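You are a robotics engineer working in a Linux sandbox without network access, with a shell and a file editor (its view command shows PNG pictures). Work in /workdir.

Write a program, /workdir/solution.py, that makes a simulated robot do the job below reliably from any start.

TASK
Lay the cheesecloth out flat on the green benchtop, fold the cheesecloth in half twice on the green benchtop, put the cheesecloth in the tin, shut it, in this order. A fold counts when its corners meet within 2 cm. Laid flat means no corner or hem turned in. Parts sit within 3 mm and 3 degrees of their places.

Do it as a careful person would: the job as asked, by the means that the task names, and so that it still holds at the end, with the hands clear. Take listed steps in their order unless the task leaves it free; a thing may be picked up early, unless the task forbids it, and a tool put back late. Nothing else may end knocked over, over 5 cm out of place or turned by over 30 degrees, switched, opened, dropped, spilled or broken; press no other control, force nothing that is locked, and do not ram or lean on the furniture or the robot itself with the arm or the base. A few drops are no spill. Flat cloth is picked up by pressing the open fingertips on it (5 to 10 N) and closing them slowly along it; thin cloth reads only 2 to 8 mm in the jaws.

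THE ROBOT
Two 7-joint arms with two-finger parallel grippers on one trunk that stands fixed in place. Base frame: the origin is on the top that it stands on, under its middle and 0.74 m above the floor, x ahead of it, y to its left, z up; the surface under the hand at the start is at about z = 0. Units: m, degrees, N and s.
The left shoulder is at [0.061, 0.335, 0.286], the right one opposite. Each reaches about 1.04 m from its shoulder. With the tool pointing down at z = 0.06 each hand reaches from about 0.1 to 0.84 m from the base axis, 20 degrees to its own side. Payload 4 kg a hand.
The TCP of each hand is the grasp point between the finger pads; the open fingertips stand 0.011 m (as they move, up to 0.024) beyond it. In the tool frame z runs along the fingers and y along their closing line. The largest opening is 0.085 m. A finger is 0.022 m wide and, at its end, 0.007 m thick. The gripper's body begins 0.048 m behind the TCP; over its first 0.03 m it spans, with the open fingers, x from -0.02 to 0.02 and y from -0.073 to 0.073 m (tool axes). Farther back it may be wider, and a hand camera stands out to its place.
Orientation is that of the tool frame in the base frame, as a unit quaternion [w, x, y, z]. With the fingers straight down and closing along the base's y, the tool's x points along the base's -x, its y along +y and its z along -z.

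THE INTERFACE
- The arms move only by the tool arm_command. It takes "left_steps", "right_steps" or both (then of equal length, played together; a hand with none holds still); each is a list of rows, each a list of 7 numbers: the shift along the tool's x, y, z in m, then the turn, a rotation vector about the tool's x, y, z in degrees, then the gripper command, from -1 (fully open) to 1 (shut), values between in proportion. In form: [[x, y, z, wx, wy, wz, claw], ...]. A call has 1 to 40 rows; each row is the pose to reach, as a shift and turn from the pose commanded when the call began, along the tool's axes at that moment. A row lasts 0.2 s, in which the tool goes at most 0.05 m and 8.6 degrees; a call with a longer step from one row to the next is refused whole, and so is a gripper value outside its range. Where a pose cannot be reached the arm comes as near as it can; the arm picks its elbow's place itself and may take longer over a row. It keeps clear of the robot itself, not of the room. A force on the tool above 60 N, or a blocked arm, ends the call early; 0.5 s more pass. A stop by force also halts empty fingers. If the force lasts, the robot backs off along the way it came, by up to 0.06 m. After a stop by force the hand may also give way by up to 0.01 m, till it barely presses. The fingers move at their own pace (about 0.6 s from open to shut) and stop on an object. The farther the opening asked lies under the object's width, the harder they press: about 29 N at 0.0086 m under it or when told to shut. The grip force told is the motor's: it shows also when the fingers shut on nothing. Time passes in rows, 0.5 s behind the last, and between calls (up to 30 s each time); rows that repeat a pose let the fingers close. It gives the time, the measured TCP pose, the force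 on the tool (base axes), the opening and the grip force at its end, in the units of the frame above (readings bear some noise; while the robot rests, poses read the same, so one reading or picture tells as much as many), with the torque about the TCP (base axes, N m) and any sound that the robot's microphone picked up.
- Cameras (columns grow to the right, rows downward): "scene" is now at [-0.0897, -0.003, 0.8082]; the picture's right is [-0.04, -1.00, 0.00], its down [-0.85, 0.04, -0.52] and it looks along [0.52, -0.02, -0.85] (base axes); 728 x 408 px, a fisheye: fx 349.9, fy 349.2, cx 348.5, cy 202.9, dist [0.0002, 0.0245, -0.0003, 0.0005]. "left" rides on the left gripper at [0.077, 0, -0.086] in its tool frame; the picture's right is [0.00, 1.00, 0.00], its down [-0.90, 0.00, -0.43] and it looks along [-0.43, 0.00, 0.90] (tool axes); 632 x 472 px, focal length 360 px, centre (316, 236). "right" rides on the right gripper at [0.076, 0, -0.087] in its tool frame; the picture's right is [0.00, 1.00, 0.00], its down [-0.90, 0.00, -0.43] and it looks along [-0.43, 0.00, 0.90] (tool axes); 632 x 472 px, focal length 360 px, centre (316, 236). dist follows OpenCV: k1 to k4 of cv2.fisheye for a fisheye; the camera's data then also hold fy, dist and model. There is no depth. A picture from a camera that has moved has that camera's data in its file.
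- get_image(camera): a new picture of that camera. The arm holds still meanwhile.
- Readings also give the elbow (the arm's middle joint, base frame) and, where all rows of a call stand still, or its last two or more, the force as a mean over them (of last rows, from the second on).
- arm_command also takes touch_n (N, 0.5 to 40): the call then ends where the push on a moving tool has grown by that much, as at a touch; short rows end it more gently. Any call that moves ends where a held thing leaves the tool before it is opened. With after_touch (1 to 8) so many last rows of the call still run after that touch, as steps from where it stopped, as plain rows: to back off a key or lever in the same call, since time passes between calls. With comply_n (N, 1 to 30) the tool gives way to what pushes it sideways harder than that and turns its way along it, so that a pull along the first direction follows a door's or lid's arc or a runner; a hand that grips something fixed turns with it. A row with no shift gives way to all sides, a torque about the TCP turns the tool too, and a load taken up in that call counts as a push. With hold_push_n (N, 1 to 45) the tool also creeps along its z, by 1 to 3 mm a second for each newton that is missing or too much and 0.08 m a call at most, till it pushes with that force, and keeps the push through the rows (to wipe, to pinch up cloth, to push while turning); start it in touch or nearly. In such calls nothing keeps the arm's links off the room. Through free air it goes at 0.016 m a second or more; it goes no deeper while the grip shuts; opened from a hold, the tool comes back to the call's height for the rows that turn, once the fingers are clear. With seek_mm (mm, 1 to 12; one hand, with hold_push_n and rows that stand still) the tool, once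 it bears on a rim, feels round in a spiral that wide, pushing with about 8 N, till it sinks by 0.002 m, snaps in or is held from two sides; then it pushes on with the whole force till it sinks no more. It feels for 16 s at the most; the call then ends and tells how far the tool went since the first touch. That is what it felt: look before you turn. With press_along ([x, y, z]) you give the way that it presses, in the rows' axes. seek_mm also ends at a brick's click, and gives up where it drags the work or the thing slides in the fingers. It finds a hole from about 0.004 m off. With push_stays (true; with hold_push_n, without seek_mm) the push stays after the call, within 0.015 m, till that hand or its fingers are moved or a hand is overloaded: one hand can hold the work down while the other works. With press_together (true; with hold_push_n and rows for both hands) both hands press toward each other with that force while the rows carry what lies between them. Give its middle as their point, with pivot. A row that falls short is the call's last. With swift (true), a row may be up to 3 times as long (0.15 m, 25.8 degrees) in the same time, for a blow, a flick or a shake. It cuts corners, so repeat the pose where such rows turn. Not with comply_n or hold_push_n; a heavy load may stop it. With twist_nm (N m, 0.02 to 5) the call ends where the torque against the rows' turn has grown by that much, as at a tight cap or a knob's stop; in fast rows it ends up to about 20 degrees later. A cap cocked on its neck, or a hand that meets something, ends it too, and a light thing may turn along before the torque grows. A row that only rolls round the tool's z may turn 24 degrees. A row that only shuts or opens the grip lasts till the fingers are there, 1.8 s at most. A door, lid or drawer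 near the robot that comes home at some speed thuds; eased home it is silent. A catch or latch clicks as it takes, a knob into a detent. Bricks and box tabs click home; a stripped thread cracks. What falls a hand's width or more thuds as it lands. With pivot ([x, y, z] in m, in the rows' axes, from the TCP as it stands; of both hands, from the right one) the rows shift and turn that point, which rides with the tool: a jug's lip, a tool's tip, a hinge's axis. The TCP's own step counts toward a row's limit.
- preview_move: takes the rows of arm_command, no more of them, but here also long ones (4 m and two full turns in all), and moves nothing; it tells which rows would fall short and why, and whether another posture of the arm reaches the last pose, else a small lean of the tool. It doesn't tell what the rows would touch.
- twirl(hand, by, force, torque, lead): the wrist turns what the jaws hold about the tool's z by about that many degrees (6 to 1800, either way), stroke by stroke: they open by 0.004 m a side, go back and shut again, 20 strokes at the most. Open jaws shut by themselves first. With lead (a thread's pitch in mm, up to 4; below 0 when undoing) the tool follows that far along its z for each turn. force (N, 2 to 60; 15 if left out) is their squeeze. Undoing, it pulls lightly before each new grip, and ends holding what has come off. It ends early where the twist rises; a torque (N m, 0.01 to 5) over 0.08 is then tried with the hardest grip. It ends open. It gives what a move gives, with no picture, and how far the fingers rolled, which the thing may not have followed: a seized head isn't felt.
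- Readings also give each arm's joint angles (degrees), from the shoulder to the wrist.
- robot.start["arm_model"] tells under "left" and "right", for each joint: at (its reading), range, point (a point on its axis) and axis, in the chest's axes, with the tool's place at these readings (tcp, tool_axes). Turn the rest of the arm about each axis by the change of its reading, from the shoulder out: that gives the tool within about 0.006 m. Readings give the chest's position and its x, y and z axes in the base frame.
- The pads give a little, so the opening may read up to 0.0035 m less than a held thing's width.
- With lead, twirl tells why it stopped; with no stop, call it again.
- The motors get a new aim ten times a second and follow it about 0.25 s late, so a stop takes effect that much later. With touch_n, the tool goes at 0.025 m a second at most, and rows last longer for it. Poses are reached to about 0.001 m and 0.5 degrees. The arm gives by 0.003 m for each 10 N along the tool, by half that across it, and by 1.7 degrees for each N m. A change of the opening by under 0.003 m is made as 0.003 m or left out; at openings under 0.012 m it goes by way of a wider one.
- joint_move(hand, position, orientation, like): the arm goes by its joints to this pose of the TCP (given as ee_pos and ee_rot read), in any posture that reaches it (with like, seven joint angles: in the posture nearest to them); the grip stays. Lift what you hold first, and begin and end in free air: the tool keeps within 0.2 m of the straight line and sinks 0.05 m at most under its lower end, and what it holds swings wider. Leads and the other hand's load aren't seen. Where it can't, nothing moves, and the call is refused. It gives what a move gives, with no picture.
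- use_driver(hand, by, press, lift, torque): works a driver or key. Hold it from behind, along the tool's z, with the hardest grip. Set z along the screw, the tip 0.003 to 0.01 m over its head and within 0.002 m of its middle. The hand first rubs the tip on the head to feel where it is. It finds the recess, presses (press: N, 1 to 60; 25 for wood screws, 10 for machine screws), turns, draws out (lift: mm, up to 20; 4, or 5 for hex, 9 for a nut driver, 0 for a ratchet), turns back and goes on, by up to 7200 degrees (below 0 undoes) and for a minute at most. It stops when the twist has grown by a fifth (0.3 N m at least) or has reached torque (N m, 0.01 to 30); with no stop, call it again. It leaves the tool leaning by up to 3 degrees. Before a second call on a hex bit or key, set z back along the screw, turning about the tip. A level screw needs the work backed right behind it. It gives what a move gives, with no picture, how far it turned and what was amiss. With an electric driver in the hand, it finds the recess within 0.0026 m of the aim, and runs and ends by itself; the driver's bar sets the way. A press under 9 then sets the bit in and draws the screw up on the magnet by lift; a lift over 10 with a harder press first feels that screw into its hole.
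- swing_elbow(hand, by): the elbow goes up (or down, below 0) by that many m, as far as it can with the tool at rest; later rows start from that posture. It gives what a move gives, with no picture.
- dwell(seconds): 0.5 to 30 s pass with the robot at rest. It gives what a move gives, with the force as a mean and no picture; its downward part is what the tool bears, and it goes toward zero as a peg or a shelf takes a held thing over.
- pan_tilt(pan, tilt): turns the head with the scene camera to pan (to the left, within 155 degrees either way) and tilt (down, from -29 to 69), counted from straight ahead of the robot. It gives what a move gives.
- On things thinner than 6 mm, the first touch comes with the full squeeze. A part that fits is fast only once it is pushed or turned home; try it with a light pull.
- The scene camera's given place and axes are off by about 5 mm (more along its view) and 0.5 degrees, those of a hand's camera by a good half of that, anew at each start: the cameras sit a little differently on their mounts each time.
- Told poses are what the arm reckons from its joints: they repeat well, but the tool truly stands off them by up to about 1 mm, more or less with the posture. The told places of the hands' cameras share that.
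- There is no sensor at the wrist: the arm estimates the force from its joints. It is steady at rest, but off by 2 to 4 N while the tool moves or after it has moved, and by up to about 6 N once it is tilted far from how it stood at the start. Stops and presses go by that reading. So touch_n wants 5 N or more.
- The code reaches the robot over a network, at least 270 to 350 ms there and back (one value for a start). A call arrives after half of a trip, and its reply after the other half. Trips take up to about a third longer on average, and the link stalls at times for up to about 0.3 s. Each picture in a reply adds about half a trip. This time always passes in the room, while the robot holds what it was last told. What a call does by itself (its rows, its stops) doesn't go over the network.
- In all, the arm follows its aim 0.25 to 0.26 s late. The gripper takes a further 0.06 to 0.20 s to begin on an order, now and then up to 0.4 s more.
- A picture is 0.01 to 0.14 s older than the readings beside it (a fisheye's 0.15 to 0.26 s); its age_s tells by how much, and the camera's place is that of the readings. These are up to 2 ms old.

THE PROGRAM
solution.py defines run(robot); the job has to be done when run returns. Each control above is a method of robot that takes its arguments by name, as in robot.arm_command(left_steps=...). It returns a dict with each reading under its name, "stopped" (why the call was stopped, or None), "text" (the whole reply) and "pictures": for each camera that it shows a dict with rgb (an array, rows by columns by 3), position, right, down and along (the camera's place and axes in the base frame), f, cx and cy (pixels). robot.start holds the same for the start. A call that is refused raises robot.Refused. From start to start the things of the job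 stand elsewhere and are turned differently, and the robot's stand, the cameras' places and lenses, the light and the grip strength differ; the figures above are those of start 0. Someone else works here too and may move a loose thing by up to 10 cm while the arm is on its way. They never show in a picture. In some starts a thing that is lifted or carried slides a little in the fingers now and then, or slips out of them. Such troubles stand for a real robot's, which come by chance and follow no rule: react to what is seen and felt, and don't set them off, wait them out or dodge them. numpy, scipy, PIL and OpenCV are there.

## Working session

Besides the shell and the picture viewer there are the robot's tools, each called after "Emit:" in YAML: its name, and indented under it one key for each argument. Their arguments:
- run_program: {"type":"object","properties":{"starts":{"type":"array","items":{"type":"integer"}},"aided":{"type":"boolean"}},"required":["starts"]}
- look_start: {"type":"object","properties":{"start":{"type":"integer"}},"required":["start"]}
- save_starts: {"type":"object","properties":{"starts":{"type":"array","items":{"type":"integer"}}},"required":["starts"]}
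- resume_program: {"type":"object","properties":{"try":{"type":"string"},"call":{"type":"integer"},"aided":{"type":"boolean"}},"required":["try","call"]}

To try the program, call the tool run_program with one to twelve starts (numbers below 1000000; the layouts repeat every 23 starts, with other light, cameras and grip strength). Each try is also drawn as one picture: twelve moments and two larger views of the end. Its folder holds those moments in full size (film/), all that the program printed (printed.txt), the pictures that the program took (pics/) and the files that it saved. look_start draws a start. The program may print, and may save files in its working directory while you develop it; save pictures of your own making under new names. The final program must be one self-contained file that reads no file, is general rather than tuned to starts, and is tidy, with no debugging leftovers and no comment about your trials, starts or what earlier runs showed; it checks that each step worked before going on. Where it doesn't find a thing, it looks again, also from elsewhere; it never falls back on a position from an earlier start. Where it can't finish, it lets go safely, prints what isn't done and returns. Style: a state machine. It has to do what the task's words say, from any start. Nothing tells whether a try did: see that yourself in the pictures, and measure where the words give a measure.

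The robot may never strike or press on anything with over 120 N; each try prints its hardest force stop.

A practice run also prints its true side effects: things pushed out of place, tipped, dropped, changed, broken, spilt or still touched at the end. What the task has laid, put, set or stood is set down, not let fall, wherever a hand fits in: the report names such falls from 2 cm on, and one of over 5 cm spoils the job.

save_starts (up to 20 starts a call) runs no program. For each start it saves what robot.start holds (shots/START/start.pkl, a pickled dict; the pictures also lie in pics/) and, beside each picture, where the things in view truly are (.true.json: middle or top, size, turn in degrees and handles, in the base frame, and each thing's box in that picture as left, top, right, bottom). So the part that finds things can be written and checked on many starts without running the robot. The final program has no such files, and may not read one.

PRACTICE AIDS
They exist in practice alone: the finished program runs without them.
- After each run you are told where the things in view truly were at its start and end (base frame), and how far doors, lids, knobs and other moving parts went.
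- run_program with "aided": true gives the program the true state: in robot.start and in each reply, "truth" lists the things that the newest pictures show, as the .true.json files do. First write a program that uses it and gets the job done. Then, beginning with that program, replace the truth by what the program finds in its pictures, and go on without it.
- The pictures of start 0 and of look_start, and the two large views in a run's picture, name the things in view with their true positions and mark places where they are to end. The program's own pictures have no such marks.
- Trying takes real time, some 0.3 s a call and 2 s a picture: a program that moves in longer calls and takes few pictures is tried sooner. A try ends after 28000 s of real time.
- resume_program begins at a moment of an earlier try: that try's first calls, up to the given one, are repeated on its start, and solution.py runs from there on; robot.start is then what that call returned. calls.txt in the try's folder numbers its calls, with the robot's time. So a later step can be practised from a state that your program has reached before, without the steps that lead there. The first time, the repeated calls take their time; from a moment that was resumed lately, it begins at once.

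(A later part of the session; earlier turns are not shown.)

```bash
cd /workdir; cat src/4_job*
```

```text
# ---------------------------------------------------------------- the job

# The opening of jaws that are shut on nothing, and the least that a pleat of two layers gives
EMPTY, TWO_LAYERS = 0.0006, 0.0036
# How far the top corner may seem from those under it: after one fold, after two, and in the tin
STRIP_GAP, PACKET_GAP, STOWED_GAP = 0.013, 0.017, 0.018
# After so many seconds a folded cloth is no longer taken out of the tin to be done better, and no new attempt is begun
REWORK_LIMIT, TIME_LIMIT = 2700, 3600
STEPS = ("lay the cloth flat", "fold it once", "fold it again", "put it in the tin", "shut the tin")


def report(news):
    print(f"         {news}")


class Job:
    """The state machine: each state is a method that returns the next one, or None at the end."""

    VISITS = {"survey": 14, "make_room": 10, "inspect": 250, "unfold": 20, "spread": 90, "check_flat": 80, "iron": 60,
              "fold_once": 25, "check_strip": 80, "fold_again": 50, "check_packet": 60, "pat": 40, "slide": 20,
              "stow": 20, "check_tin": 30, "take_out": 8, "bring_lid": 16, "shut": 10, "check_lid": 10, "finish": 2}

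    def __init__(self, robot):
        self.robot = robot
        self.arms = Arms(robot)
        self.eyes = Eyes(robot, self.arms)
        self.dice = np.random.default_rng(0)
        self.visits = Counter()
        self.done, self.neat = 0, True
        self.folds, self.tried = [], []
        self.place = self.cloth = self.corners = self.expected = self.sliding = self.top = None
        self.flaws, self.shortfall, self.ironings, self.pats = [], 0.0, 0, 0
        self.last_held, self.held_a_hem = None, False
        self.areas, self.stalls = [], 0

    def run(self):
        state = self.survey
        while state:
            name = state.__name__
            self.visits[name] += 1
            print(f"{self.time():5.0f} s  {name}")
            try:
                if self.visits[name] > self.VISITS[name]:
                    raise Stuck(f"'{name}' was tried too often")
                state = state()
            except (Setback, self.robot.Refused) as trouble:
                report(trouble)
                self.let_go()
                state = self.after(trouble)
            except Stuck as trouble:
                self.let_go()
                print(f"Stopped, as {trouble}. Not done: {', '.join(STEPS[self.done:])}.")
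                return

    def after(self, trouble):
        """The state that looks at things anew after a setback."""
        if isinstance(trouble, Lost) or (self.place is None and self.done < 4):
            return self.survey
        return self.bring_lid if self.done >= 4 else self.inspect

    # ------------------------------------------------------------ states

    def survey(self):
        eyes = self.eyes
        eyes.survey()
        if self.done >= 4:
            return self.bring_lid
        self.place, self.cloth = None, eyes.search_cloth()
        if eyes.hand is None:
            eyes.calibrate()
        eyes.tin, _ = eyes.measure(eyes.tin, False, eyes.hand)
        return self.make_room

    def make_room(self):
        """Choose where to spread the cloth, and move the lid aside if it lies there."""
        eyes = self.eyes
        heap = [bounding_rectangle(self.cloth.outline)] if self.cloth else []
        for place in workplaces(eyes)[::2]:
            free = clearance(place.outline(), eyes.lid.outline()) > LID_ROOM
            move = None if free else lid_move(eyes, [square(place.centre, place.yaw, CLOTH + 2 * LID_ROOM), *heap])
            if free or move:
                if move:
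                    self.move_lid(*move, heap)
                self.place = place
                self.expected = (self.cloth.centre, place.yaw) if self.cloth else None
                return self.inspect
        raise Stuck("there is no room to lay the cloth flat")

    def inspect(self):
        """Look at the cloth: is it a flat square, a strip that has been folded once, a packet, or none of these?"""
        self.cloth = self.look_at_cloth()
        if self.cloth is None:
            return self.check_tin
        shapes = ((FLAT, FLAT, self.check_flat), (FLAT, HALF, self.check_strip), (HALF, HALF, self.check_packet))
        for count, (long_side, short_side, check) in enumerate(shapes[:len(self.folds) + 1]):
            self.corners = self.cloth.shaped(long_side, short_side)
            if self.corners is not None and depth_inside(self.eyes.bench, self.corners).min() > 0:
                self.folds = self.folds[:count]
                return check
        return self.start_over()

    def unfold(self):
        """A packet that has turned out badly is opened by the top one of its loose corners."""
        tip = max(self.cloth.tips(), key=lambda tip: tip.xy @ sum(self.folds))
        self.folds = []
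        options = [(pinch.cost, hand, pinch) for hand in HANDS for pinch in tip_pinches(hand, tip, 0, True, self.eyes)
                   if pinch.cost < 1]
        if not options:
            return self.spread
        self.expected, self.last_held = (self.place.centre, self.place.yaw), None
        self.pull_out(*min(options, key=lambda option: option[0])[1:])
        return self.inspect

    def spread(self):
        """Hang the cloth up by two tips and lay it down; tips that were hidden come out that way.

        Chance has the more say in the choice of tips the longer the cloth has kept coming out the same.
        """
        self.stalls = self.stalls + 1 if any(abs(self.cloth.area - area) < 0.008 for area in self.areas[-2:]) else 0
        self.areas.append(self.cloth.area)
        self.ironings = 0
        layered = 0.36 < self.cloth.area / CLOTH ** 2 < 0.62

        def was_held(tip):
            return self.last_held is not None and np.linalg.norm(self.last_held - tip.xy, axis=1).min() < 0.07

        def bias(start, end):
            again = -1.0 if self.held_a_hem else math.inf if self.stalls else 1.5
            known = again if was_held(start) and was_held(end) else 0.0
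            return known + 0.1 * min(self.stalls, 4) * self.dice.standard_normal()

        def top_only(tip):
            if was_held(tip):
                return layered and self.held_a_hem
            return layered and self.stalls > 0 and 65 < tip.opening < 130 and self.dice.random() < 0.7

        grip = best_hem_grip(self.cloth, self.place, self.eyes, bias, top_only)
        self.expected, self.last_held, self.held_a_hem = (self.place.centre, self.place.yaw), None, False
        if grip is None or self.stalls % 5 == 4:
            self.pull_out(*self.single_pinch())
        else:
            self.pinch(grip[0])
            self.lay(grip[1])
        return self.inspect

    def check_flat(self):
        """See whether the cloth lies without a ridge, and with no corner or hem turned in."""
        before, self.flaws = self.shortfall, self.cloth.flaws(self.corners)
        self.shortfall = sum(self.cloth.blunting([edge for edge, _ in self.flaws]))
        in_vain = self.ironings >= (3 if self.shortfall < before - 0.004 else 1)
        ridged = len(self.cloth.creases(0.006)) > 300
        report(f"corners or hems turned in: {len(self.flaws)}; ridges: {'yes' if ridged else 'no'}")
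        if ridged or (self.flaws and in_vain):
            return self.start_over()
        if self.flaws:
            return self.iron
        self.done, self.areas = 1, []
        return self.fold_once

    def iron(self):
        """Stroke turned corners and hems outward."""
        self.ironings += 1
        for edge, outward in self.flaws:
            options = [(stroke.cost + length(edge - SHOULDER[hand][:2]), hand, stroke) for hand in HANDS
                       for stroke in strokes_at(hand, edge, outward, 0.055 if self.folds else 0.072)
                       if stroke.cost < 1 and fingers_fit(stroke, self.eyes)]
            if options:
                _, hand, stroke = min(options, key=lambda option: option[0])
                self.approach({hand: stroke.pose.but(xy=stroke.anchor, gap=0.0)})
                self.stroke({hand: stroke})
        return self.inspect

    def fold_once(self):
        fold = first_fold(self.corners, direction(self.place.yaw), self.eyes)
        if fold.cost == math.inf:
            return self.start_over()
        self.pinch(fold.pinches)
        self.fold_over(fold, FIRST)
        return self.inspect

    def check_strip(self):
        """See whether the corners meet at both ends of the strip."""
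        loose = self.folds[0]
        self.flaws = self.cloth.flaws(self.corners)
        for aside in (leftward(loose), -leftward(loose)):
            corner = max(self.corners, key=lambda point: point @ (loose + aside))
            gap = self.eyes.corner(corner, unit(loose + aside)).gap()
            report(f"two corners seem {1000 * gap:.0f} mm apart")
            if gap > (STRIP_GAP if self.ironings else 0.0085):
                self.flaws.append((corner - 0.014 * aside, heading(loose)))
        if self.flaws:
            return self.iron if self.ironings < 2 else self.start_over()
        self.done = 2
        return self.fold_again

    def fold_again(self):
        def best(corners):
            return second_fold(corners, self.folds[0], self.eyes, self.tried)

        fold = best(self.corners)[1]
        if fold.cost == math.inf:
            return self.make_way(shifts(), lambda corners, turn: best(corners)[0])
        self.pinch(fold.pinches)
        if min(map(self.arms.opening, fold.pinches)) < TWO_LAYERS and len(self.tried) < 3:
            report("the fingers hold the upper layer alone")
            self.put_back(fold)
        else:
            self.fold_over(fold, SECOND)
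        return self.inspect

    def check_packet(self):
        """See whether the top corner of the packet meets the others."""
        if self.done < 3:
            verdict = self.judge_corner(PACKET_GAP + 0.003 * self.haste())
            if verdict != "meets":
                return self.pat if verdict == "sticks up" else self.start_over()
        self.done = 3
        return self.stow

    def pat(self):
        """Press down the top corner of the packet."""
        self.pats += 1
        outward, floor = unit(sum(self.folds)), self.eyes.floor_at(self.top)
        spots = [self.top - back * outward for back in (0.008, 0.016, 0.024)]
        options = [(cost + 20 * length(spot - self.top), hand, pose) for hand in HANDS for spot in spots
                   for yaw in yaw_choices(hand, spot, heading(outward), 45)
                   for cost, pose in [eased(hand, Pose(spot, floor + 0.004, yaw, 0.014))]
                   if cost < 0.6 and (within_tin(pose, self.eyes) if floor else clear_of_boxes(pose, self.eyes))]
        if options:
            _, hand, pose = min(options, key=lambda option: option[0])
            self.approach({hand: pose})
            self.arms.move(Leg({hand: pose}, 0.01), touch=14)
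            self.arms.lift([hand], 0.06)
        return self.check_tin if floor else self.check_packet

    def slide(self):
        """Press on the middle of the folded cloth and slide and turn it, as it is, to where the arms can go on with it."""
        arms, (hand, poses) = self.arms, self.sliding
        self.approach({hand: poses[0]})
        arms.move(Leg({hand: poses[0]}, 0.015))
        arms.send([arms.all([hand])] * 4, hold_push_n=6)
        for first in range(1, len(poses), 40):
            arms.send([{hand: pose.but(z=arms.pose[hand].z)} for pose in poses[first:first + 40]], hold_push_n=6)
        by, turn = arms.pose[hand].xy - poses[0].xy, arms.pose[hand].yaw - poses[0].yaw
        self.folds = [direction(heading(fold) + turn) for fold in self.folds]
        self.expected, self.last_held = (arms.pose[hand].xy, heading(self.folds[-1])), self.last_held + by
        arms.lift([hand], 0.05)
        return self.inspect

    def stow(self):
        """Take the packet by its last crease and draw it over the rim into the tin."""
        across = self.folds[1]
        plan = plan_stowing(self.corners, across, self.eyes)
        if plan.cost > (3.0 if self.sliding else 0.25):
            return self.make_way(moves_to_tin(self.corners, across, self.eyes.tin),
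                                 lambda corners, turn: plan_stowing(corners, direction(heading(across) + turn), self.eyes).cost)
        self.done, self.pats, hand = 2, 0, plan.hand
        self.pinch({hand: plan.pinch})
        halfway = between(self.arms.pose[hand], plan.path[0], 0.5).but(z=0.04)
        self.carry(*(Leg({hand: pose}, 0.015) for pose in (halfway, *plan.path[:3])))
        self.carry(*(Leg({hand: pose}, 0.012) for pose in plan.path[3:]))
        self.release([hand], 0.012 * plan.way, height=0.07)
        return self.check_tin

    def check_tin(self):
        """See whether the cloth lies inside the tin, and still folded."""
        eyes = self.eyes
        eyes.tin, view = eyes.measure(eyes.tin, False, eyes.hand)
        self.cloth = find_cloth_in_tin(view, Grid(eyes.tin.centre, 0.19, 0.001), eyes.tin, TIN_FLOOR + 0.005)
        if self.cloth is None:
            self.expected = None
            return self.inspect
        self.corners = self.cloth.shaped(HALF, HALF)
        if len(self.folds) < 2 or self.corners is None:
            return self.take_out
        if self.done < 4:
            verdict = self.judge_corner(STOWED_GAP + 0.004 * self.haste())
            if verdict == "sticks up":
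                return self.pat
            self.neat = verdict == "meets"
            if not self.neat and self.time() < REWORK_LIMIT:
                return self.take_out
        self.done = 4
        return self.bring_lid

    def take_out(self):
        """The cloth lies in the tin, but not folded: back onto the benchtop with it."""
        if self.time() > TIME_LIMIT:
            raise Stuck("the time is up")
        self.folds, self.done, self.areas = [], 0, []
        hand, tin = self.eyes.hand, self.eyes.tin
        spots = square(tin.centre, tin.yaw, 0.12)
        anchor = min([*spots, *(spots + np.roll(spots, 1, axis=0)) / 2, tin.centre], key=lambda spot: length(spot - self.cloth.centre))
        self.expected = self.place.centre, self.place.yaw
        self.pull_out(hand, min(pinches_at(hand, anchor, tin.yaw, TOP_LAYER), key=lambda pinch: pinch.cost))
        return self.inspect

    def bring_lid(self):
        """Get the lid onto the benchtop within reach of the hand at the tin."""
        eyes = self.eyes
        on_tin = clearance(eyes.lid.outline(), eyes.tin.outline()) < 0.005
        effort = max(lid_grip(eyes.hand, eyes.lid, self.seat())[0], viewpoint(eyes.hand, eyes.lid.centre, LID_PLATE + 0.42, eyes.lid.yaw, 90.0)[0])
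        if not on_tin and effort < 0.5 + 0.05 * self.visits["bring_lid"]:
            return self.shut
        move = lid_move(eyes, [], eyes.hand)
        if move is None:
            raise Stuck("the lid is out of reach")
        self.move_lid(*move, [])
        return self.check_tin if on_tin else self.bring_lid

    def shut(self):
< truncated lines 314-341 >
...h(self):
        """The cloth as a hand camera sees it from above, or None where it is not on the benchtop."""
        eyes, cloth = self.eyes, None
        for attempt in range(4):
            if self.expected is None:
                cloth = eyes.search_cloth()
                if cloth is None:
                    return None
                self.expected = cloth.centre, self.place.yaw
            centre, yaw = self.expected
            height = (0.6, 0.5, 0.42)[len(self.folds)] if attempt == 0 else 0.62
            view = eyes.look_down(centre, height, yaw, 180.0)
            if eyes.boxes_moved(view):
                raise Lost("the tin or the lid has moved")
            cloth = eyes.cloth_in(view, centre, 0.36, 0.001)
            if cloth and (cloth.whole or attempt >= 2):
                return cloth
            if cloth:
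                a, b, c, _ = bounding_rectangle(cloth.outline)
                self.expected = (a + c) / 2, heading(min(b - a, c - b, key=length))
            else:
                self.expected = None
        return cloth

    def judge_corner(self, limit):
        """Whether the packet's top corner "meets" the others, lies "apart" from them, or "sticks up" and wants a pat."""
        self.folds = [crease_of(self.corners, fold)[1] for fold in self.folds]
        outward = unit(sum(self.folds))
        corner = self.eyes.corner(max(self.corners, key=lambda point: point @ outward), outward)
        self.top = corner.top
        report(f"the four corners seem {1000 * corner.gap():.0f} mm apart")
        if corner.gap() > limit:
            return "apart"
        height = self.eyes.top_height(corner, outward)
        report(f"the top one seems {1000 * height:.0f} mm above the lowest")
        distance = math.hypot(0.7 * corner.gap(), height)
        if distance > 0.016 and self.pats < (1 if distance < limit + 0.003 else 2):
            return "sticks up"
        return "meets" if distance < limit + 0.003 else "apart"

    def time(self):
        return self.arms.reading["t"]

    def haste(self):
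        """From 0 to 1 as the time runs out; the checks then leave less room for error."""
        return min(1.0, ramp(self.time(), 0.4 * TIME_LIMIT, TIME_LIMIT))

    def approach(self, poses):
        """Bring these hands over their poses, and the other one out of the way."""
        idle = {hand: rest_pose(hand) for hand in HANDS if hand not in poses}
        self.arms.travel({**idle, **{hand: pose.but(z=0.065) for hand, pose in poses.items()}})

    def pinch(self, pinches):
        """Press the open fingers on the cloth, close them along it, and make sure that they hold it."""
        arms = self.arms
        grip = min((pinch.grip for pinch in pinches.values()), key=lambda grip: grip.push)
        self.approach({hand: pinch.pose for hand, pinch in pinches.items()})
        arms.move({hand: pinch.pose.but(z=0.002 + tip_height(pinch.pose.gap, grip.tilt) if grip.rock else 0.006) for hand, pinch in pinches.items()}, touch=14)
        if max(arms.pose[hand].z for hand in pinches) > 0.035:
            raise Setback("the fingers met something above the cloth")
        arms.send([arms.all(pinches)] * (5 if grip.rock else 4), hold_push_n=grip.push)
        closing = [{hand: pinch.closing(arms.pose[hand], share) for hand, pinch in pinches.items()}
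                   for share in (*np.linspace(0, 1, grip.rows + 1)[1:], 1.0)]
        if arms.send(closing, hold_push_n=grip.push)[0] < len(closing) - 1:
            raise Setback("the fingers were stopped as they closed")
        arms.move(Leg({hand: arms.pose[hand].but(z=arms.pose[hand].z + 0.02, lean=pinch.untilted() if grip.rock else arms.pose[hand].lean)
                       for hand, pinch in pinches.items()}, 0.01 if grip.rock else 0.04), within=1.0)
        if min(map(arms.opening, pinches)) < EMPTY:
            raise Setback("the fingers closed on nothing")

    def carry(self, *legs):
        """Move with a load, which must stay in the fingers."""
        hands = {hand for leg in legs for hand in leg.poses}
        if not self.arms.move(*legs, watch=True) or min(map(self.arms.opening, hands)) < EMPTY:
            raise Setback("the load slipped out of the fingers")

    def release(self, hands, sweep, slide=0.0, height=0.04):
        """Open the fingers, sliding meanwhile, and sweep on to tip the pleat that they held outward."""
        opened = {hand: pose.shifted(slide) for hand, pose in self.arms.all(hands, gap=max(0.03, 2 * length(slide))).items()}
        swept = {hand: pose.shifted(sweep) for hand, pose in opened.items()}
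        self.arms.move(Leg(opened, rows=3), Leg(swept, 0.008), {hand: pose.but(z=height) for hand, pose in swept.items()})

    def smooth_hem(self, holds, outward):
        """Iron the pleats out of the hem that the hands have just let go of at these poses."""
        strokes = {}
        for hand, pose in holds.items():
            options = strokes_at(hand, pose.xy + (BITE + 0.004) * outward, heading(outward), STROKE.bite)
            stroke = min(options, key=lambda option: abs(option.pose.yaw - pose.yaw))
            if abs(stroke.pose.yaw - pose.yaw) < 45 and stroke.cost < 1 and fingers_fit(stroke, self.eyes):
                strokes[hand] = stroke
        if strokes:
            self.stroke(strokes)

    def stroke(self, strokes):
        """Press the shut fingers on the cloth and open them so that only the outer one moves."""
        arms = self.arms
        shut = {hand: stroke.pose.but(xy=stroke.anchor, gap=0.0) for hand, stroke in strokes.items()}
        arms.move(Leg({hand: pose.but(z=0.04) for hand, pose in shut.items()}, rows=3),
                  Leg({hand: pose.but(z=0.007 + 0.002 * len(self.folds) ** 2) for hand, pose in shut.items()}, 0.015))
        arms.send([arms.all(strokes)] * 4, hold_push_n=STROKE.push)
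        arms.send([{hand: arms.pose[hand].shifted((stroke.pose.xy - stroke.anchor) * share, gap=stroke.pose.gap * share,
                                                  z=arms.pose[hand].z - retreat(stroke.pose.gap * share))
                    for hand, stroke in strokes.items()} for share in (*np.linspace(0.125, 1, 8), 1.0)],
                  hold_push_n=STROKE.push)
        arms.lift(strokes, 0.04)

    def lay(self, yaws):
        """Hang the cloth up, draw it taut between the hands, and lay it down away from the robot."""
        arms, place = self.arms, self.place

        def poses(span, stage):
            return {hand: place.holding(hand, span, yaws[hand], stage)[1] for hand in HANDS}

        def held_span():
            return length(arms.pose["left"].xy - arms.pose["right"].xy)

        top = place.stages()[0]
        room = min(clearance(place.outline(), box.outline()) for box in (self.eyes.tin, self.eyes.lid))
        widest = next((span for span in np.arange(min(WIDEST_HOLD, CLOTH + 2 * room - 0.06), CLOTH, -0.02)
                       if all(place.holding(hand, span, yaws[hand], top)[0] < 0.8 for hand in HANDS)), CLOTH)
        self.carry(Leg(arms.all(z=0.1), 0.025))
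        if held_span() < NARROWEST_HOLD:
            apart = unit(arms.pose["left"].xy - arms.pose["right"].xy) * (NARROWEST_HOLD - held_span()) / 2
            if not arms.move(Leg({hand: arms.pose[hand].shifted(SIDE[hand] * apart) for hand in HANDS}, 0.004), touch=8):
                self.open_and_rise(["right"], 0.04, 0.03)
                arms.travel({"right": rest_pose("right")})
                return self.trail("left")
        self.carry(Leg(poses(np.clip(held_span() - 0.008, NARROWEST_HOLD, widest), top), 0.03))
        span = widest if arms.move(Leg(poses(widest, top), 0.004), touch=6) else held_span() - 0.006
        a_hem = span < CLOTH - 0.005
        self.carry(*(Leg(poses(span, stage), 0.025 if stage[0] else 0.01)
                     for stage in place.stages(HEM_DROP if a_hem else DIAGONAL_DROP)))
        holds = arms.all()
        self.last_held = np.array([pose.xy for pose in holds.values()])
        self.release(HANDS, 0.02 * direction(place.yaw))
        if a_hem:
            self.smooth_hem(holds, direction(place.yaw))

    def single_pinch(self):
        """A hand and a good tip for it alone, or else the middle of the cloth."""
        options = [(pinch.cost - tip.merit + 0.2 * self.dice.standard_normal(), hand, pinch) for tip in self.cloth.tips()
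                   for hand in HANDS for pinch in tip_pinches(hand, tip, 0, self.stalls % 2 == 1, self.eyes)]
        options += [(pinch.cost + 2, hand, pinch) for hand in HANDS for inward in (0, 90)
                    for pinch in pinches_at(hand, self.cloth.centre, inward, TOP_LAYER)]
        options = [option for option in options if option[2].cost < 1.2 and fingers_fit(option[2], self.eyes)]
        if not options:
            raise Stuck("the cloth is out of reach")
        return min(options, key=lambda option: option[0])[1:]

    def pull_out(self, hand, pinch):
        """Hang the cloth up by one point and trail it slantwise over the workplace."""
        self.pinch({hand: pinch})
        self.trail(hand)

    def trail(self, hand):
        yaw = nearest_yaw(hand, self.place.centre, self.arms.pose[hand].yaw, 90)
        path = [eased(hand, Pose(self.place.point(ahead, SIDE[hand] * left), z, yaw, 0.0), z < 0.1)[1]
                for ahead, left, z in ((-0.13, -0.15, 0.40), (0.0, 0.0, 0.2), (0.1, 0.13, 0.04), (0.12, 0.15, 0.008))]
        self.carry(Leg({hand: eased(hand, self.arms.pose[hand].but(z=0.3, lean=(0.0, 0.0)), False)[1]}, 0.03),
                   Leg({hand: path[0]}, 0.03, arc=True), *(Leg({hand: pose}, 0.025) for pose in path[1:]))
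        self.release([hand], 0.02 * direction(self.place.yaw))

    def fold_over(self, fold, style):
        """Carry the pinched hem over, so high that the cloth hangs and drags nothing along."""
        self.folds.append(fold.across)
        self.expected = fold.outline.mean(axis=0), heading(fold.across)
        self.sliding, self.ironings, self.pats, self.tried = None, 0, 0, []
        self.last_held, self.held_a_hem = fold.outline[2:], len(self.folds) == 1
        starts = self.arms.all(fold.pinches)
        self.carry(*(Leg({hand: between(starts[hand], top, share).but(z=z) for hand, top in fold.tops.items()}, 0.02)
                     for share, z in ((0.35, 0.48 * style.height), (1.0, style.height))),
                   *(Leg({hand: between(fold.tops[hand], goal, share).but(z=z + 0.0002 * length(goal.lean))
                          for hand, goal in fold.goals.items()}, step)
                     for share, z, step in ((0.6, 0.48 * style.height, 0.02), (0.94, style.rest + 0.012, 0.02), (1.0, style.rest, 0.007))))
        self.release(list(fold.pinches), style.sweep * fold.across, style.slide * fold.across)

    def put_back(self, fold):
        """Lay the pinched hem down where it was, and iron it."""
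        self.tried.append(fold.across)
        self.arms.move({hand: self.arms.pose[hand].but(xy=pinch.anchor, z=0.008) for hand, pinch in fold.pinches.items()})
        holds = self.arms.all(fold.pinches)
        self.release(list(holds), -0.022 * fold.across)
        self.smooth_hem(holds, -fold.across)

    def make_way(self, moves, cost_there):
        """The state that goes on where the next step cannot be done as the folded cloth lies."""
        self.sliding = plan_sliding(self.corners, moves, cost_there, self.eyes)
        return self.slide if self.sliding else self.start_over()

    def start_over(self):
        """The state that begins to lay the cloth flat anew."""
        self.done = 0
        if self.time() > TIME_LIMIT:
            raise Stuck("the time is up")
        if len(self.folds) == 2 and self.cloth.area < 0.4 * CLOTH ** 2:
            return self.unfold
        self.folds = []
        return self.spread

    # ------------------------------------------------------------ handling the lid

    def seat(self):
        """The lid as it lies in the shut tin."""
        return replace(self.eyes.tin, size=LID, z=TIN_RIM + LID_PLATE - LID_PLUG, slope=(0.0, 0.0))

    def move_lid(self, hand, spot, obstacles):
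        """Put the lid on a free spot, carrying it no higher than the things on the way demand."""
        eyes = self.eyes
        eyes.lid, _ = eyes.measure(eyes.lid, True, hand)
        _, start, end = lid_grip(hand, eyes.lid, spot)
        free = all(clearance(outline, other) > 0.005 for _, outline in lid_way(hand, eyes.lid, start, end)
                   for other in (eyes.tin.outline(), *obstacles))
        self.carry_lid(hand, spot, 0.015 if free else 0.075)

    def carry_lid(self, hand, goal, height):
        """Take the lid by its knob, carry it with its underside at that height, and set it down at the goal."""
        arms, eyes = self.arms, self.eyes
        _, start, end = lid_grip(hand, eyes.lid, goal)
        arms.travel({hand: start.but(z=start.z + 0.042)})
        if not arms.move({hand: start}, touch=14):
            raise Setback("the fingers met something at the knob")
        arms.move(Leg({hand: start.but(gap=KNOB + 0.01)}), Leg({hand: start.but(gap=0.0)}, rows=2))
        if abs(arms.opening(hand) - KNOB) > 0.004:
            raise Setback("the knob is not between the fingers")
        start, end = start.but(gap=0.0), end.but(gap=0.0)
        above = max(end.z - goal.z + LID_PLATE + height, start.z + 0.012)
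        try:
            self.carry(Leg({hand: start.but(z=above)}, 0.015),
                       *(Leg({hand: pose.but(z=above)}, 0.025) for pose, _ in lid_way(hand, eyes.lid, start, end)[1:]),
                       Leg({hand: end.but(z=min(above, end.z + 0.014))}, 0.015, rows=3))
        except Setback:
            eyes.lid = replace(eyes.lid, centre=arms.pose[hand].xy, yaw=eyes.lid.yaw + arms.pose[hand].yaw - start.yaw)
            raise
        eyes.lid = goal
        arms.move(Leg({hand: end.but(z=end.z - 0.001)}, 0.003), touch=20)
        self.open_and_rise([hand], 0.075, 0.1)

    # ------------------------------------------------------------ letting go

    def open_and_rise(self, hands, gap, by):
        self.arms.move(Leg(self.arms.all(hands, gap=gap), rows=2), within=1.0)
        self.arms.lift(hands, by)

    def let_go(self):
        """Lower whatever the hands hold until it rests, open them and lift them clear."""
        arms = self.arms
        try:
            for hand in HANDS:
                if arms.gap[hand] == 0 and arms.opening(hand) > EMPTY and arms.pose[hand].z > 0.015:
                    arms.move({hand: arms.pose[hand].but(z=min(arms.pose[hand].z, 0.12))}, within=1.0)
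                    arms.move({hand: arms.pose[hand].but(z=0.012)}, touch=14, within=1.0)
            for hand in HANDS:
                if arms.pose[hand].z < 0.13 or arms.gap[hand] == 0:
                    self.open_and_rise([hand], max(arms.gap[hand], arms.opening(hand) + 0.03), max(0.0, 0.13 - arms.pose[hand].z))
        except (Setback, self.robot.Refused) as trouble:
            report(trouble)


def run(robot):
    Job(robot).run()
```

```bash
cd /workdir; sed -n 310,345p src/4_job.py; cat src/1_base.py
```

```text
        self.move_lid(*move, [])
        return self.check_tin if on_tin else self.bring_lid

    def shut(self):
        """Measure the tin and the lid with the same camera, and lower the one into the other."""
        eyes, hand = self.eyes, self.eyes.hand
        eyes.tin, _ = eyes.measure(eyes.tin, False, hand)
        eyes.lid, _ = eyes.measure(eyes.lid, True, hand)
        if lid_grip(hand, eyes.lid, self.seat())[0] > 1.5:
            return self.bring_lid
        self.carry_lid(hand, self.seat(), TIN_RIM + 0.01)
        return self.check_lid

    def check_lid(self):
        """See whether the lid sits level, low and square in the tin."""
        eyes, seat = self.eyes, self.seat()
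        lid = eyes.lid = eyes.measure(eyes.lid, True, eyes.hand)[0]
        if (length(lid.centre - seat.centre) > 0.008 or abs(wrap(lid.yaw - seat.yaw, 90)) > 3
                or lid.z > seat.z + 0.0035 or lid.tilt() > 1.2):
            raise Setback("the lid does not sit in the tin")
        self.done = 5
        return self.finish

    def finish(self):
        with suppress(Setback):
            self.arms.travel({hand: rest_pose(hand) for hand in HANDS})
        print("Done: the cloth is folded twice and lies in the shut tin." if self.neat else
              "The folded cloth lies in the shut tin. Not done: its corners seem more than 2 cm apart.")

    # ------------------------------------------------------------ handling the cloth

    def look_at_cloth(self):
        """The cloth as a hand camera sees it from above, or None where it is not on the benchtop."""
        eyes, cloth = self.eyes, None
        for attempt in range(4):
            if self.expected is None:
"""Lay the cheesecloth flat, fold it in half twice, put it in the tin and shut the tin.

The job is a state machine (class Job). Every state looks, acts, looks again and names the
next state from what it saw. Lengths are in metres and angles in degrees, in the base frame.
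"""
import itertools
import math
import re
from collections import Counter
from contextlib import suppress
from dataclasses import dataclass, replace
from functools import lru_cache

import cv2
import numpy as np
from scipy.optimize import least_squares
from scipy.spatial.transform import Rotation

# The things
CLOTH = 0.35
TIN, TIN_RIM, TIN_FLOOR = 0.244, 0.045, 0.004
LID, LID_PLATE, LID_PLUG = 0.248, 0.011, 0.008
KNOB = 0.036
# The lengths that a side of the cloth may have: whole, and folded in half
FLAT, HALF = (0.338, 0.368), (0.16, 0.192)

# The robot
HANDS = ("left", "right")
SIDE = {"left": 1.0, "right": -1.0}
SHOULDER = {hand: np.array([0.06, 0.33 * SIDE[hand], 0.286]) for hand in HANDS}
UPPER_ARM, FOREARM, HAND_LENGTH = 0.421, 0.314, 0.333
FINGER, FINGERTIP = 0.007, 0.024
WIDE = 0.085
CAMERA_MOUNT = np.array([0.077, 0.0, -0.086])
CAMERA_LEAN = 12.5
FINGER_ROW = 0.595
# Balls that cover a hand (tool axes, from the fingertips) and the fixed posts: x, y, z, radius
HAND_BALLS = np.array([[0, 0.04, -0.08, 0.03], [0, -0.04, -0.08, 0.03], [0, 0, -0.14, 0.045],
                       [0.08, 0, -0.115, 0.03], [0, 0, -0.23, 0.05], [0, 0, -0.33, 0.055]])
POST_BALLS = np.array([[-0.11 * z, 0, z, 0.06] for z in np.arange(0, 0.7, 0.04)]
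                      + [[*SHOULDER[hand][:2], z, 0.055] for hand in HANDS for z in np.arange(0, 0.33, 0.04)])


class Setback(Exception):
    """A step did not go as planned; the job looks again and carries on."""


class Lost(Setback):
    """A thing is not where it was last seen."""


class Stuck(Exception):
    """The job cannot be finished."""


# ---------------------------------------------------------------- plane geometry

def length(v):
    return float(np.linalg.norm(v))


def unit(v):
    return np.asarray(v, float) / (length(v) + 1e-12)


def heading(v):
    return math.degrees(math.atan2(v[1], v[0]))


def direction(angle):
    return np.array([math.cos(math.radians(angle)), math.sin(math.radians(angle))])


def leftward(v):
    return np.array([-v[1], v[0]])


def wrap(angle, period=360.0):
    return (angle + period / 2) % period - period / 2


def ramp(value, good, bad):
    """0 at or beyond the good value, 1 at the bad one, and more past it."""
    return max(0.0, (value - good) / (bad - good))


def square(centre, yaw, size):
    return np.array([centre + direction(yaw + 45 + 90 * k) * size / math.sqrt(2) for k in range(4)])


def moved(polygon, by, turn):
    """The polygon turned about its middle and shifted."""
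    middle, ahead = polygon.mean(axis=0), direction(turn)
    return middle + by + (polygon - middle) @ np.array([ahead, leftward(ahead)])


def hull(*polygons):
    return anticlockwise(cv2.convexHull(np.vstack(polygons).astype(np.float32))[:, 0])


def sides(polygon):
    return zip(polygon, np.roll(polygon, -1, axis=0))


def depth_inside(polygon, points):
    """How far the points lie inside a convex anticlockwise polygon; below 0 outside it."""
    return np.min([(np.asarray(points) - a) @ leftward(unit(b - a)) for a, b in sides(polygon)], axis=0)


def clearance(first, second):
    """The gap between two convex anticlockwise polygons; below 0 where they overlap."""
    return max(-((other - a) @ leftward(unit(b - a))).max()
               for one, other in ((first, second), (second, first)) for a, b in sides(one))


def anticlockwise(polygon):
    polygon = np.asarray(polygon, float)
    return polygon if cv2.contourArea(polygon.astype(np.float32), True) > 0 else polygon[::-1]


def bounding_rectangle(points):
    return anticlockwise(cv2.boxPoints(cv2.minAreaRect((np.asarray(points) * 1000).astype(np.float32))) / 1000)


@dataclass
class Box:
    """The tin or the lid: a square, with the height and the slope of its top."""
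    centre: np.ndarray
    yaw: float
    size: float
    z: float
    slope: tuple = (0.0, 0.0)

    def outline(self, margin=0.0):
        return square(self.centre, self.yaw, self.size + 2 * margin)

    def tilt(self):
        return math.degrees(math.atan(length(self.slope)))

    def ways_in(self):
        return [direction(self.yaw + 90 * k) for k in range(4)]


# ---------------------------------------------------------------- poses and reach

@dataclass
class Pose:
    """Where the shut fingertips are, how the hand is turned, and how wide it is open.

    The fingers close across yaw and the camera looks toward it. The wrist leans toward
    the lean vector, by its length in degrees.
    """
    xy: np.ndarray
    z: float
    yaw: float
    gap: float
    lean: tuple = (0.0, 0.0)

    def but(self, **changes):
        return replace(self, **changes)

    def shifted(self, by, **changes):
        return replace(self, xy=self.xy + by, **changes)

    def axes(self):
        cos, sin = direction(self.yaw)
        tip_over = cv2.Rodrigues(np.radians([-self.lean[1], self.lean[0], 0.0]))[0]
        return tip_over @ np.array([[-cos, -sin, 0], [-sin, cos, 0], [0, 0, -1]])

    def tip(self):
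        return np.array([*self.xy, self.z])

    def tcp(self):
        return self.tip() - FINGERTIP * self.axes()[:, 2]

    def wrist(self):
        return self.tip() - HAND_LENGTH * self.axes()[:, 2]

    def balls(self):
        return np.column_stack([self.tip() + HAND_BALLS[:, :3] @ self.axes().T, HAND_BALLS[:, 3]])


def retreat(gap):
    """How far the fingertips draw back as they open."""
    return 0.013 * (gap / WIDE) ** 2.3


def between(start, end, share, pivot=None):
    """The pose at that share of the way: on a line, or on an arc round the pivot."""
    def mix(a, b):
        return np.asarray(a, float) * (1 - share) + np.asarray(b, float) * share
    xy = mix(start.xy, end.xy)
    if pivot is not None:
        a, b = start.xy - pivot, end.xy - pivot
        xy = pivot + mix(length(a), length(b)) * direction(mix(heading(a), heading(b)))
    return Pose(xy, float(mix(start.z, end.z)), float(mix(start.yaw, end.yaw)), end.gap, mix(start.lean, end.lean))


def easiest_yaw(hand, xy):
    """The yaw that puts the last joint in the middle of its range."""
    return heading(xy - SHOULDER[hand][:2]) - 180


def nearest_yaw(hand, xy, yaw, play):
    """The yaw nearest to this one that turns the last joint no farther than the play from its middle."""
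    middle = easiest_yaw(hand, xy)
    return float(np.clip(yaw, middle - play, middle + play))


def yaw_choices(hand, xy, yaw, period):
    """All yaws within the last joint's range that equal this one up to the period."""
    middle = easiest_yaw(hand, xy)
    first = middle - 170 + (yaw - middle + 170) % period
    return list(np.arange(first, middle + 170, period))


def elbow_of(hand, wrist):
    """Where the elbow is when it stands as high as it can."""
    reach = wrist - SHOULDER[hand]
    span, radius = length(reach), length(reach[:2])
    cos = (UPPER_ARM ** 2 + span ** 2 - FOREARM ** 2) / (2 * UPPER_ARM * span)
    pitch = math.atan2(reach[2], radius) + math.acos(max(-1.0, min(1.0, cos)))
    return SHOULDER[hand] + UPPER_ARM * np.array([*(unit(reach[:2]) * math.cos(pitch)), math.sin(pitch)])


def angle_between(first, second):
    return math.degrees(math.acos(np.clip(unit(first) @ unit(second), -1, 1)))


def plain_posture(hand, pose):
    """The joint angles for a pose with the elbow up and the arm in one upright plane."""
    wrist = pose.wrist()
    elbow, out = elbow_of(hand, wrist), unit(wrist[:2] - SHOULDER[hand][:2])
    upper = elbow - SHOULDER[hand]
    return [-SIDE[hand] * heading(out), heading((upper[2], upper[:2] @ out)), 0.0, angle_between(upper, wrist - elbow),
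            0.0, angle_between(wrist - elbow, pose.tip() - wrist), SIDE[hand] * float(easiest_yaw(hand, wrist[:2]) - pose.yaw)]


def limb_balls(*joints):
    return np.array([[*point, 0.05] for a, b in zip(joints, joints[1:]) for point in np.linspace(a, b, 10)])


def ball_gap(first, second):
    apart = np.linalg.norm(first[:, None, :3] - second[None, :, :3], axis=2)
    return float((apart - first[:, None, 3] - second[None, :, 3]).min())


def strain(hand, pose):
    """How hard a pose is for the arm: 0 is easy, and over 1 is out of reach."""
    wrist = pose.wrist()
    reach = wrist - SHOULDER[hand]
    bend = angle_between(wrist - elbow_of(hand, wrist), pose.tip() - wrist)
    roll = abs(pose.yaw - easiest_yaw(hand, wrist[:2]))
    return max(ramp(length(reach), 0.275, 0.25), ramp(length(reach), 0.68, 0.725), ramp(length(reach[:2]), 0.22, 0.12),
               ramp(bend, 104, 115), ramp(roll, 135, 166), ramp(ball_gap(pose.balls(), POST_BALLS), 0.055, 0.02))


def arm_balls(hand, pose):
    return np.vstack([pose.balls(), limb_balls(SHOULDER[hand], elbow_of(hand, pose.wrist()), pose.wrist())])


def crowding(first, second):
    """How near the balls of two arms come to each other: 0 is well apart, and over 1 too near."""
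    return ramp(ball_gap(first, second), 0.08, 0.035)


def total(costs):
    """The cost of several demands together; without end where one of them cannot be met."""
    return sum(cost ** 2 for cost in costs) if max(costs) < 1 else math.inf


def eased(hand, pose, level_fingers=True):
    """The pose, leaned as far as helps the arm, and its cost. Level fingers keep equal height."""
    best = strain(hand, pose), pose
    way = direction(pose.yaw) if level_fingers else unit(pose.xy - SHOULDER[hand][:2])
    for angle in (5, -5, 10, -10, 15, -15, 20, -20):
        if best[0] <= abs(angle) * 0.015:
            break
        leaned = pose.but(lean=np.add(pose.lean, way * angle))
        cost = strain(hand, leaned) + abs(angle) * 0.015
        if cost < best[0]:
            best = cost, leaned
    return best


def eased_together(poses, stiffness):
    """The poses of one hand or both, leaned with level fingers as far as helps the arms, and the cost of it all.

    The stiffness is the cost of a degree of lean.
    """
    choices = []
    for hand, pose in poses.items():
        leaned = [(angle, pose.but(lean=np.add(pose.lean, direction(pose.yaw) * angle))) for angle in range(-24, 25, 6)]
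        rated = [(strain(hand, each) + abs(angle) * stiffness, each) for angle, each in leaned]
        choices.append([(cost, arm_balls(hand, each), each) for cost, each in rated if cost < 1])
    options = []
    for choice in itertools.product(*choices):
        costs, balls, leaned = zip(*choice)
        options.append((total([*costs, *(crowding(*pair) for pair in itertools.combinations(balls, 2))]), dict(zip(poses, leaned))))
    return min(options, key=lambda option: option[0], default=(math.inf, poses))


def easiest(hand, pose, period, level_fingers=True):
    """The eased pose with the best of the yaws that equal this one up to the period, and its cost."""
    return min((eased(hand, pose.but(yaw=yaw), level_fingers) for yaw in yaw_choices(hand, pose.xy, pose.yaw, period)),
               key=lambda option: option[0])


def viewpoint(hand, target, height, yaw=0.0, period=30.0):
    """The easiest pose from which the hand's camera looks straight down on the target, and its cost.

    Another height, or a yaw that does not equal this one up to the period, costs extra.
    """
    yaws = [(0.0, choice) for choice in yaw_choices(hand, target, yaw, period)]
    yaws += [(0.6, choice) for choice in yaw_choices(hand, target, yaw, 30.0)]
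    options = []
    for (extra, choice), higher in itertools.product(yaws, (0.0, -0.05, -0.1) if height > 0.3 else (0.0, 0.04)):
        pose = Pose(np.zeros(2), 0.0, choice, WIDE, direction(choice) * CAMERA_LEAN)
        camera = pose.tcp() + pose.axes() @ CAMERA_MOUNT
        pose = pose.but(xy=target - camera[:2], z=height + higher - camera[2])
        options.append((strain(hand, pose) + extra + 6 * abs(higher) + abs(choice - easiest_yaw(hand, target)) / 1000, pose))
    return min(options, key=lambda option: option[0])


def rest_pose(hand, swing=25):
    """Out of the way: swung to its own side by that angle."""
    xy = SHOULDER[hand][:2] + 0.38 * direction(swing * SIDE[hand])
    return Pose(xy, 0.22, easiest_yaw(hand, xy) - 0.6 * swing * SIDE[hand], WIDE)


# ---------------------------------------------------------------- motion

@dataclass
class Leg:
    """One stretch of a move: where the hands go, how far a row takes them, and its fewest rows."""
    poses: dict
    step: float = 0.04
    rows: int = 1
    arc: bool = False


class Arms:
    """Moves the hands and keeps their newest readings."""

    def __init__(self, robot):
        self.robot = robot
        self.gap = {hand: WIDE for hand in HANDS}
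        self.take(robot.start)

    def take(self, reading):
        self.reading = reading
        self.pose = {hand: self.measured(hand) for hand in HANDS}

    def frame(self, hand):
        w, x, y, z = self.reading[hand + "_ee_rot"]
        return np.array(self.reading[hand + "_ee_pos"]), Rotation.from_quat([x, y, z, w]).as_matrix()

    def measured(self, hand):
        tcp, axes = self.frame(hand)
        tip = tcp + FINGERTIP * axes[:, 2]
        lean = unit(-axes[:2, 2]) * math.degrees(math.acos(min(1.0, -axes[2, 2])))
        upright = cv2.Rodrigues(np.radians([lean[1], -lean[0], 0.0]))[0] @ axes
        expected = easiest_yaw(hand, tip[:2]) - SIDE[hand] * self.reading[hand + "_joint angles"][6]
        yaw = expected + wrap(heading(-upright[:2, 0]) - expected)
        return Pose(tip[:2], tip[2], yaw, self.gap[hand], lean)

    def opening(self, hand):
        return self.reading[hand + "_opening"]

    def balls(self, hand):
        pose = self.pose[hand]
        return np.vstack([pose.balls(), limb_balls(SHOULDER[hand], self.reading[hand + "_elbow"], pose.wrist())])

    def all(self, hands=HANDS, **changes):
        return {hand: self.pose[hand].but(**changes) for hand in hands}

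    def send(self, path, **options):
        """Play up to 40 rows of poses in one call; returns why it stopped, if it did."""
        steps = {}
        for hand in path[0]:
            tcp, axes = self.frame(hand)
            steps[hand + "_steps"] = [
                [*map(float, axes.T @ (row[hand].tcp() - tcp)),
                 *map(float, Rotation.from_matrix(axes.T @ row[hand].axes()).as_rotvec(degrees=True)),
                 1 - 2 * min(row[hand].gap, WIDE) / WIDE] for row in path]
        reading = self.robot.arm_command(**steps, **options)
        last = re.search(r"row (\d+)", reading["stopped"] or "")
        done = min(int(last.group(1)), len(path)) if last else len(path)
        self.gap.update({hand: pose.gap for hand, pose in path[done - 1].items()})
        self.take(reading)
        return done, reading["stopped"]

    def rows(self, legs):
        """The legs cut into rows, each with the number of its leg."""
        now = {hand: self.pose[hand] for leg in legs for hand in leg.poses}
        path = []
        for number, leg in enumerate(legs):
            goal = {**now, **leg.poses}
            pivot = {hand: SHOULDER[hand][:2] if leg.arc else None for hand in now}
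            count = leg.rows
            for hand in leg.poses:
                way = [between(now[hand], goal[hand], k / 6, pivot[hand]).tcp() for k in range(7)]
                turn = abs(goal[hand].yaw - now[hand].yaw) + length(np.subtract(goal[hand].lean, now[hand].lean))
                far = 6 * np.linalg.norm(np.diff(way, axis=0), axis=1).max()
                count = max(count, math.ceil(far / leg.step - 0.05), math.ceil(turn / 8))
            path += [(number, {hand: between(now[hand], goal[hand], k / count, pivot[hand]) for hand in now})
                     for k in range(1, count + 1)]
            now = goal
        return path

    def move(self, *legs, touch=None, watch=False, within=0.02):
        """Follow the legs. Returns False where a touch, or with watch a lost load, ended it early."""
        legs = [leg if isinstance(leg, Leg) else Leg(leg) for leg in legs]
        goal = {hand: pose for leg in legs for hand, pose in leg.poses.items()}
        path, hitches = self.rows(legs), 0
        while path:
            done, stopped = self.send([row for _, row in path[:40]], **({"touch_n": touch} if touch else {}))
            lost = bool(stopped) and "left the tool" in stopped
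            if stopped and (watch if lost else touch):
                return False
            hitches += bool(stopped)
            if hitches > 3 or (stopped and not lost):
                raise Setback("a move was stopped: " + stopped)
            number, row = path[done - 1]
            path = path[done:]
            if stopped or (path and any(length(row[hand].tip() - self.pose[hand].tip()) > 0.004 for hand in row)):
                hitches += not stopped
                legs = legs[path[0][0] if path else number:]
                path = self.rows(legs)
        for hand, pose in goal.items():
            if not self.reached(hand, pose, within):
                raise Setback(f"the {hand} hand fell short of its pose")
        return True

    def reached(self, hand, pose, within=0.02):
        return length(pose.tip() - self.pose[hand].tip()) < within and abs(pose.yaw - self.pose[hand].yaw) < 10

    def twisted(self, hand):
        """Whether the arm has strayed from its plain posture, where joints run into their stops."""
        plain = plain_posture(hand, self.pose[hand])
        return abs(self.reading[hand + "_joint angles"][0] - plain[0]) > 30

    def go_by_joints(self, hand, pose):
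        x, y, z, w = map(float, Rotation.from_matrix(pose.axes()).as_quat())
        self.take(self.robot.joint_move(hand=hand, position=list(map(float, pose.tcp())), orientation=[w, x, y, z],
                                        like=plain_posture(hand, pose)))

    @staticmethod
    def in_turn(starts, goals):
        """The goals as one move, or as one for each hand where the arms would otherwise come too near each other."""
        def room(parts):
            now, least = starts, 0.05
            for part in parts:
                then = {**now, **part}
                for share in np.linspace(0.1, 1, 10):
                    balls = [arm_balls(hand, between(now[hand], then[hand], share, SHOULDER[hand][:2])) for hand in HANDS]
                    least = min(least, round(ball_gap(*balls), 3))
                now = then
            return least

        return max([[goals], *([{hand: goals[hand]} for hand in order] for order in itertools.permutations(goals))], key=room)

    def travel(self, poses, height=0.13):
        """Go up, across and down to these poses. An arm that is twisted or held up goes by its joints."""
        up = {hand: self.pose[hand].but(z=max(self.pose[hand].z, height)) for hand in poses}
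        over = {hand: pose.but(z=max(pose.z, height)) for hand, pose in poses.items()}
        direct = {hand: pose for hand, pose in over.items() if not self.twisted(hand)}
        if not all(self.reached(hand, pose, 0.005) for hand, pose in over.items()):
            with suppress(Setback):
                self.move(up, *(Leg(part, step=0.045, arc=True) for part in self.in_turn({**self.pose, **up}, direct)))
        for hand in list(poses) * 2:
            if self.twisted(hand) or not self.reached(hand, over[hand]):
                with suppress(self.robot.Refused):
                    self.go_by_joints(hand, over[hand])
        for hand, pose in over.items():
            if not self.reached(hand, pose, 0.05):
                raise Setback(f"the {hand} arm found no way to its pose")
        if any(pose.z < height or pose.gap != self.gap[hand] for hand, pose in poses.items()):
            self.move(Leg(poses, rows=2), within=0.05)

    def lift(self, hands, by):
        """Straight up; this also takes the give of a press out of the arms."""
        self.move({hand: self.pose[hand].but(z=self.pose[hand].z + by) for hand in hands}, within=1.0)
```

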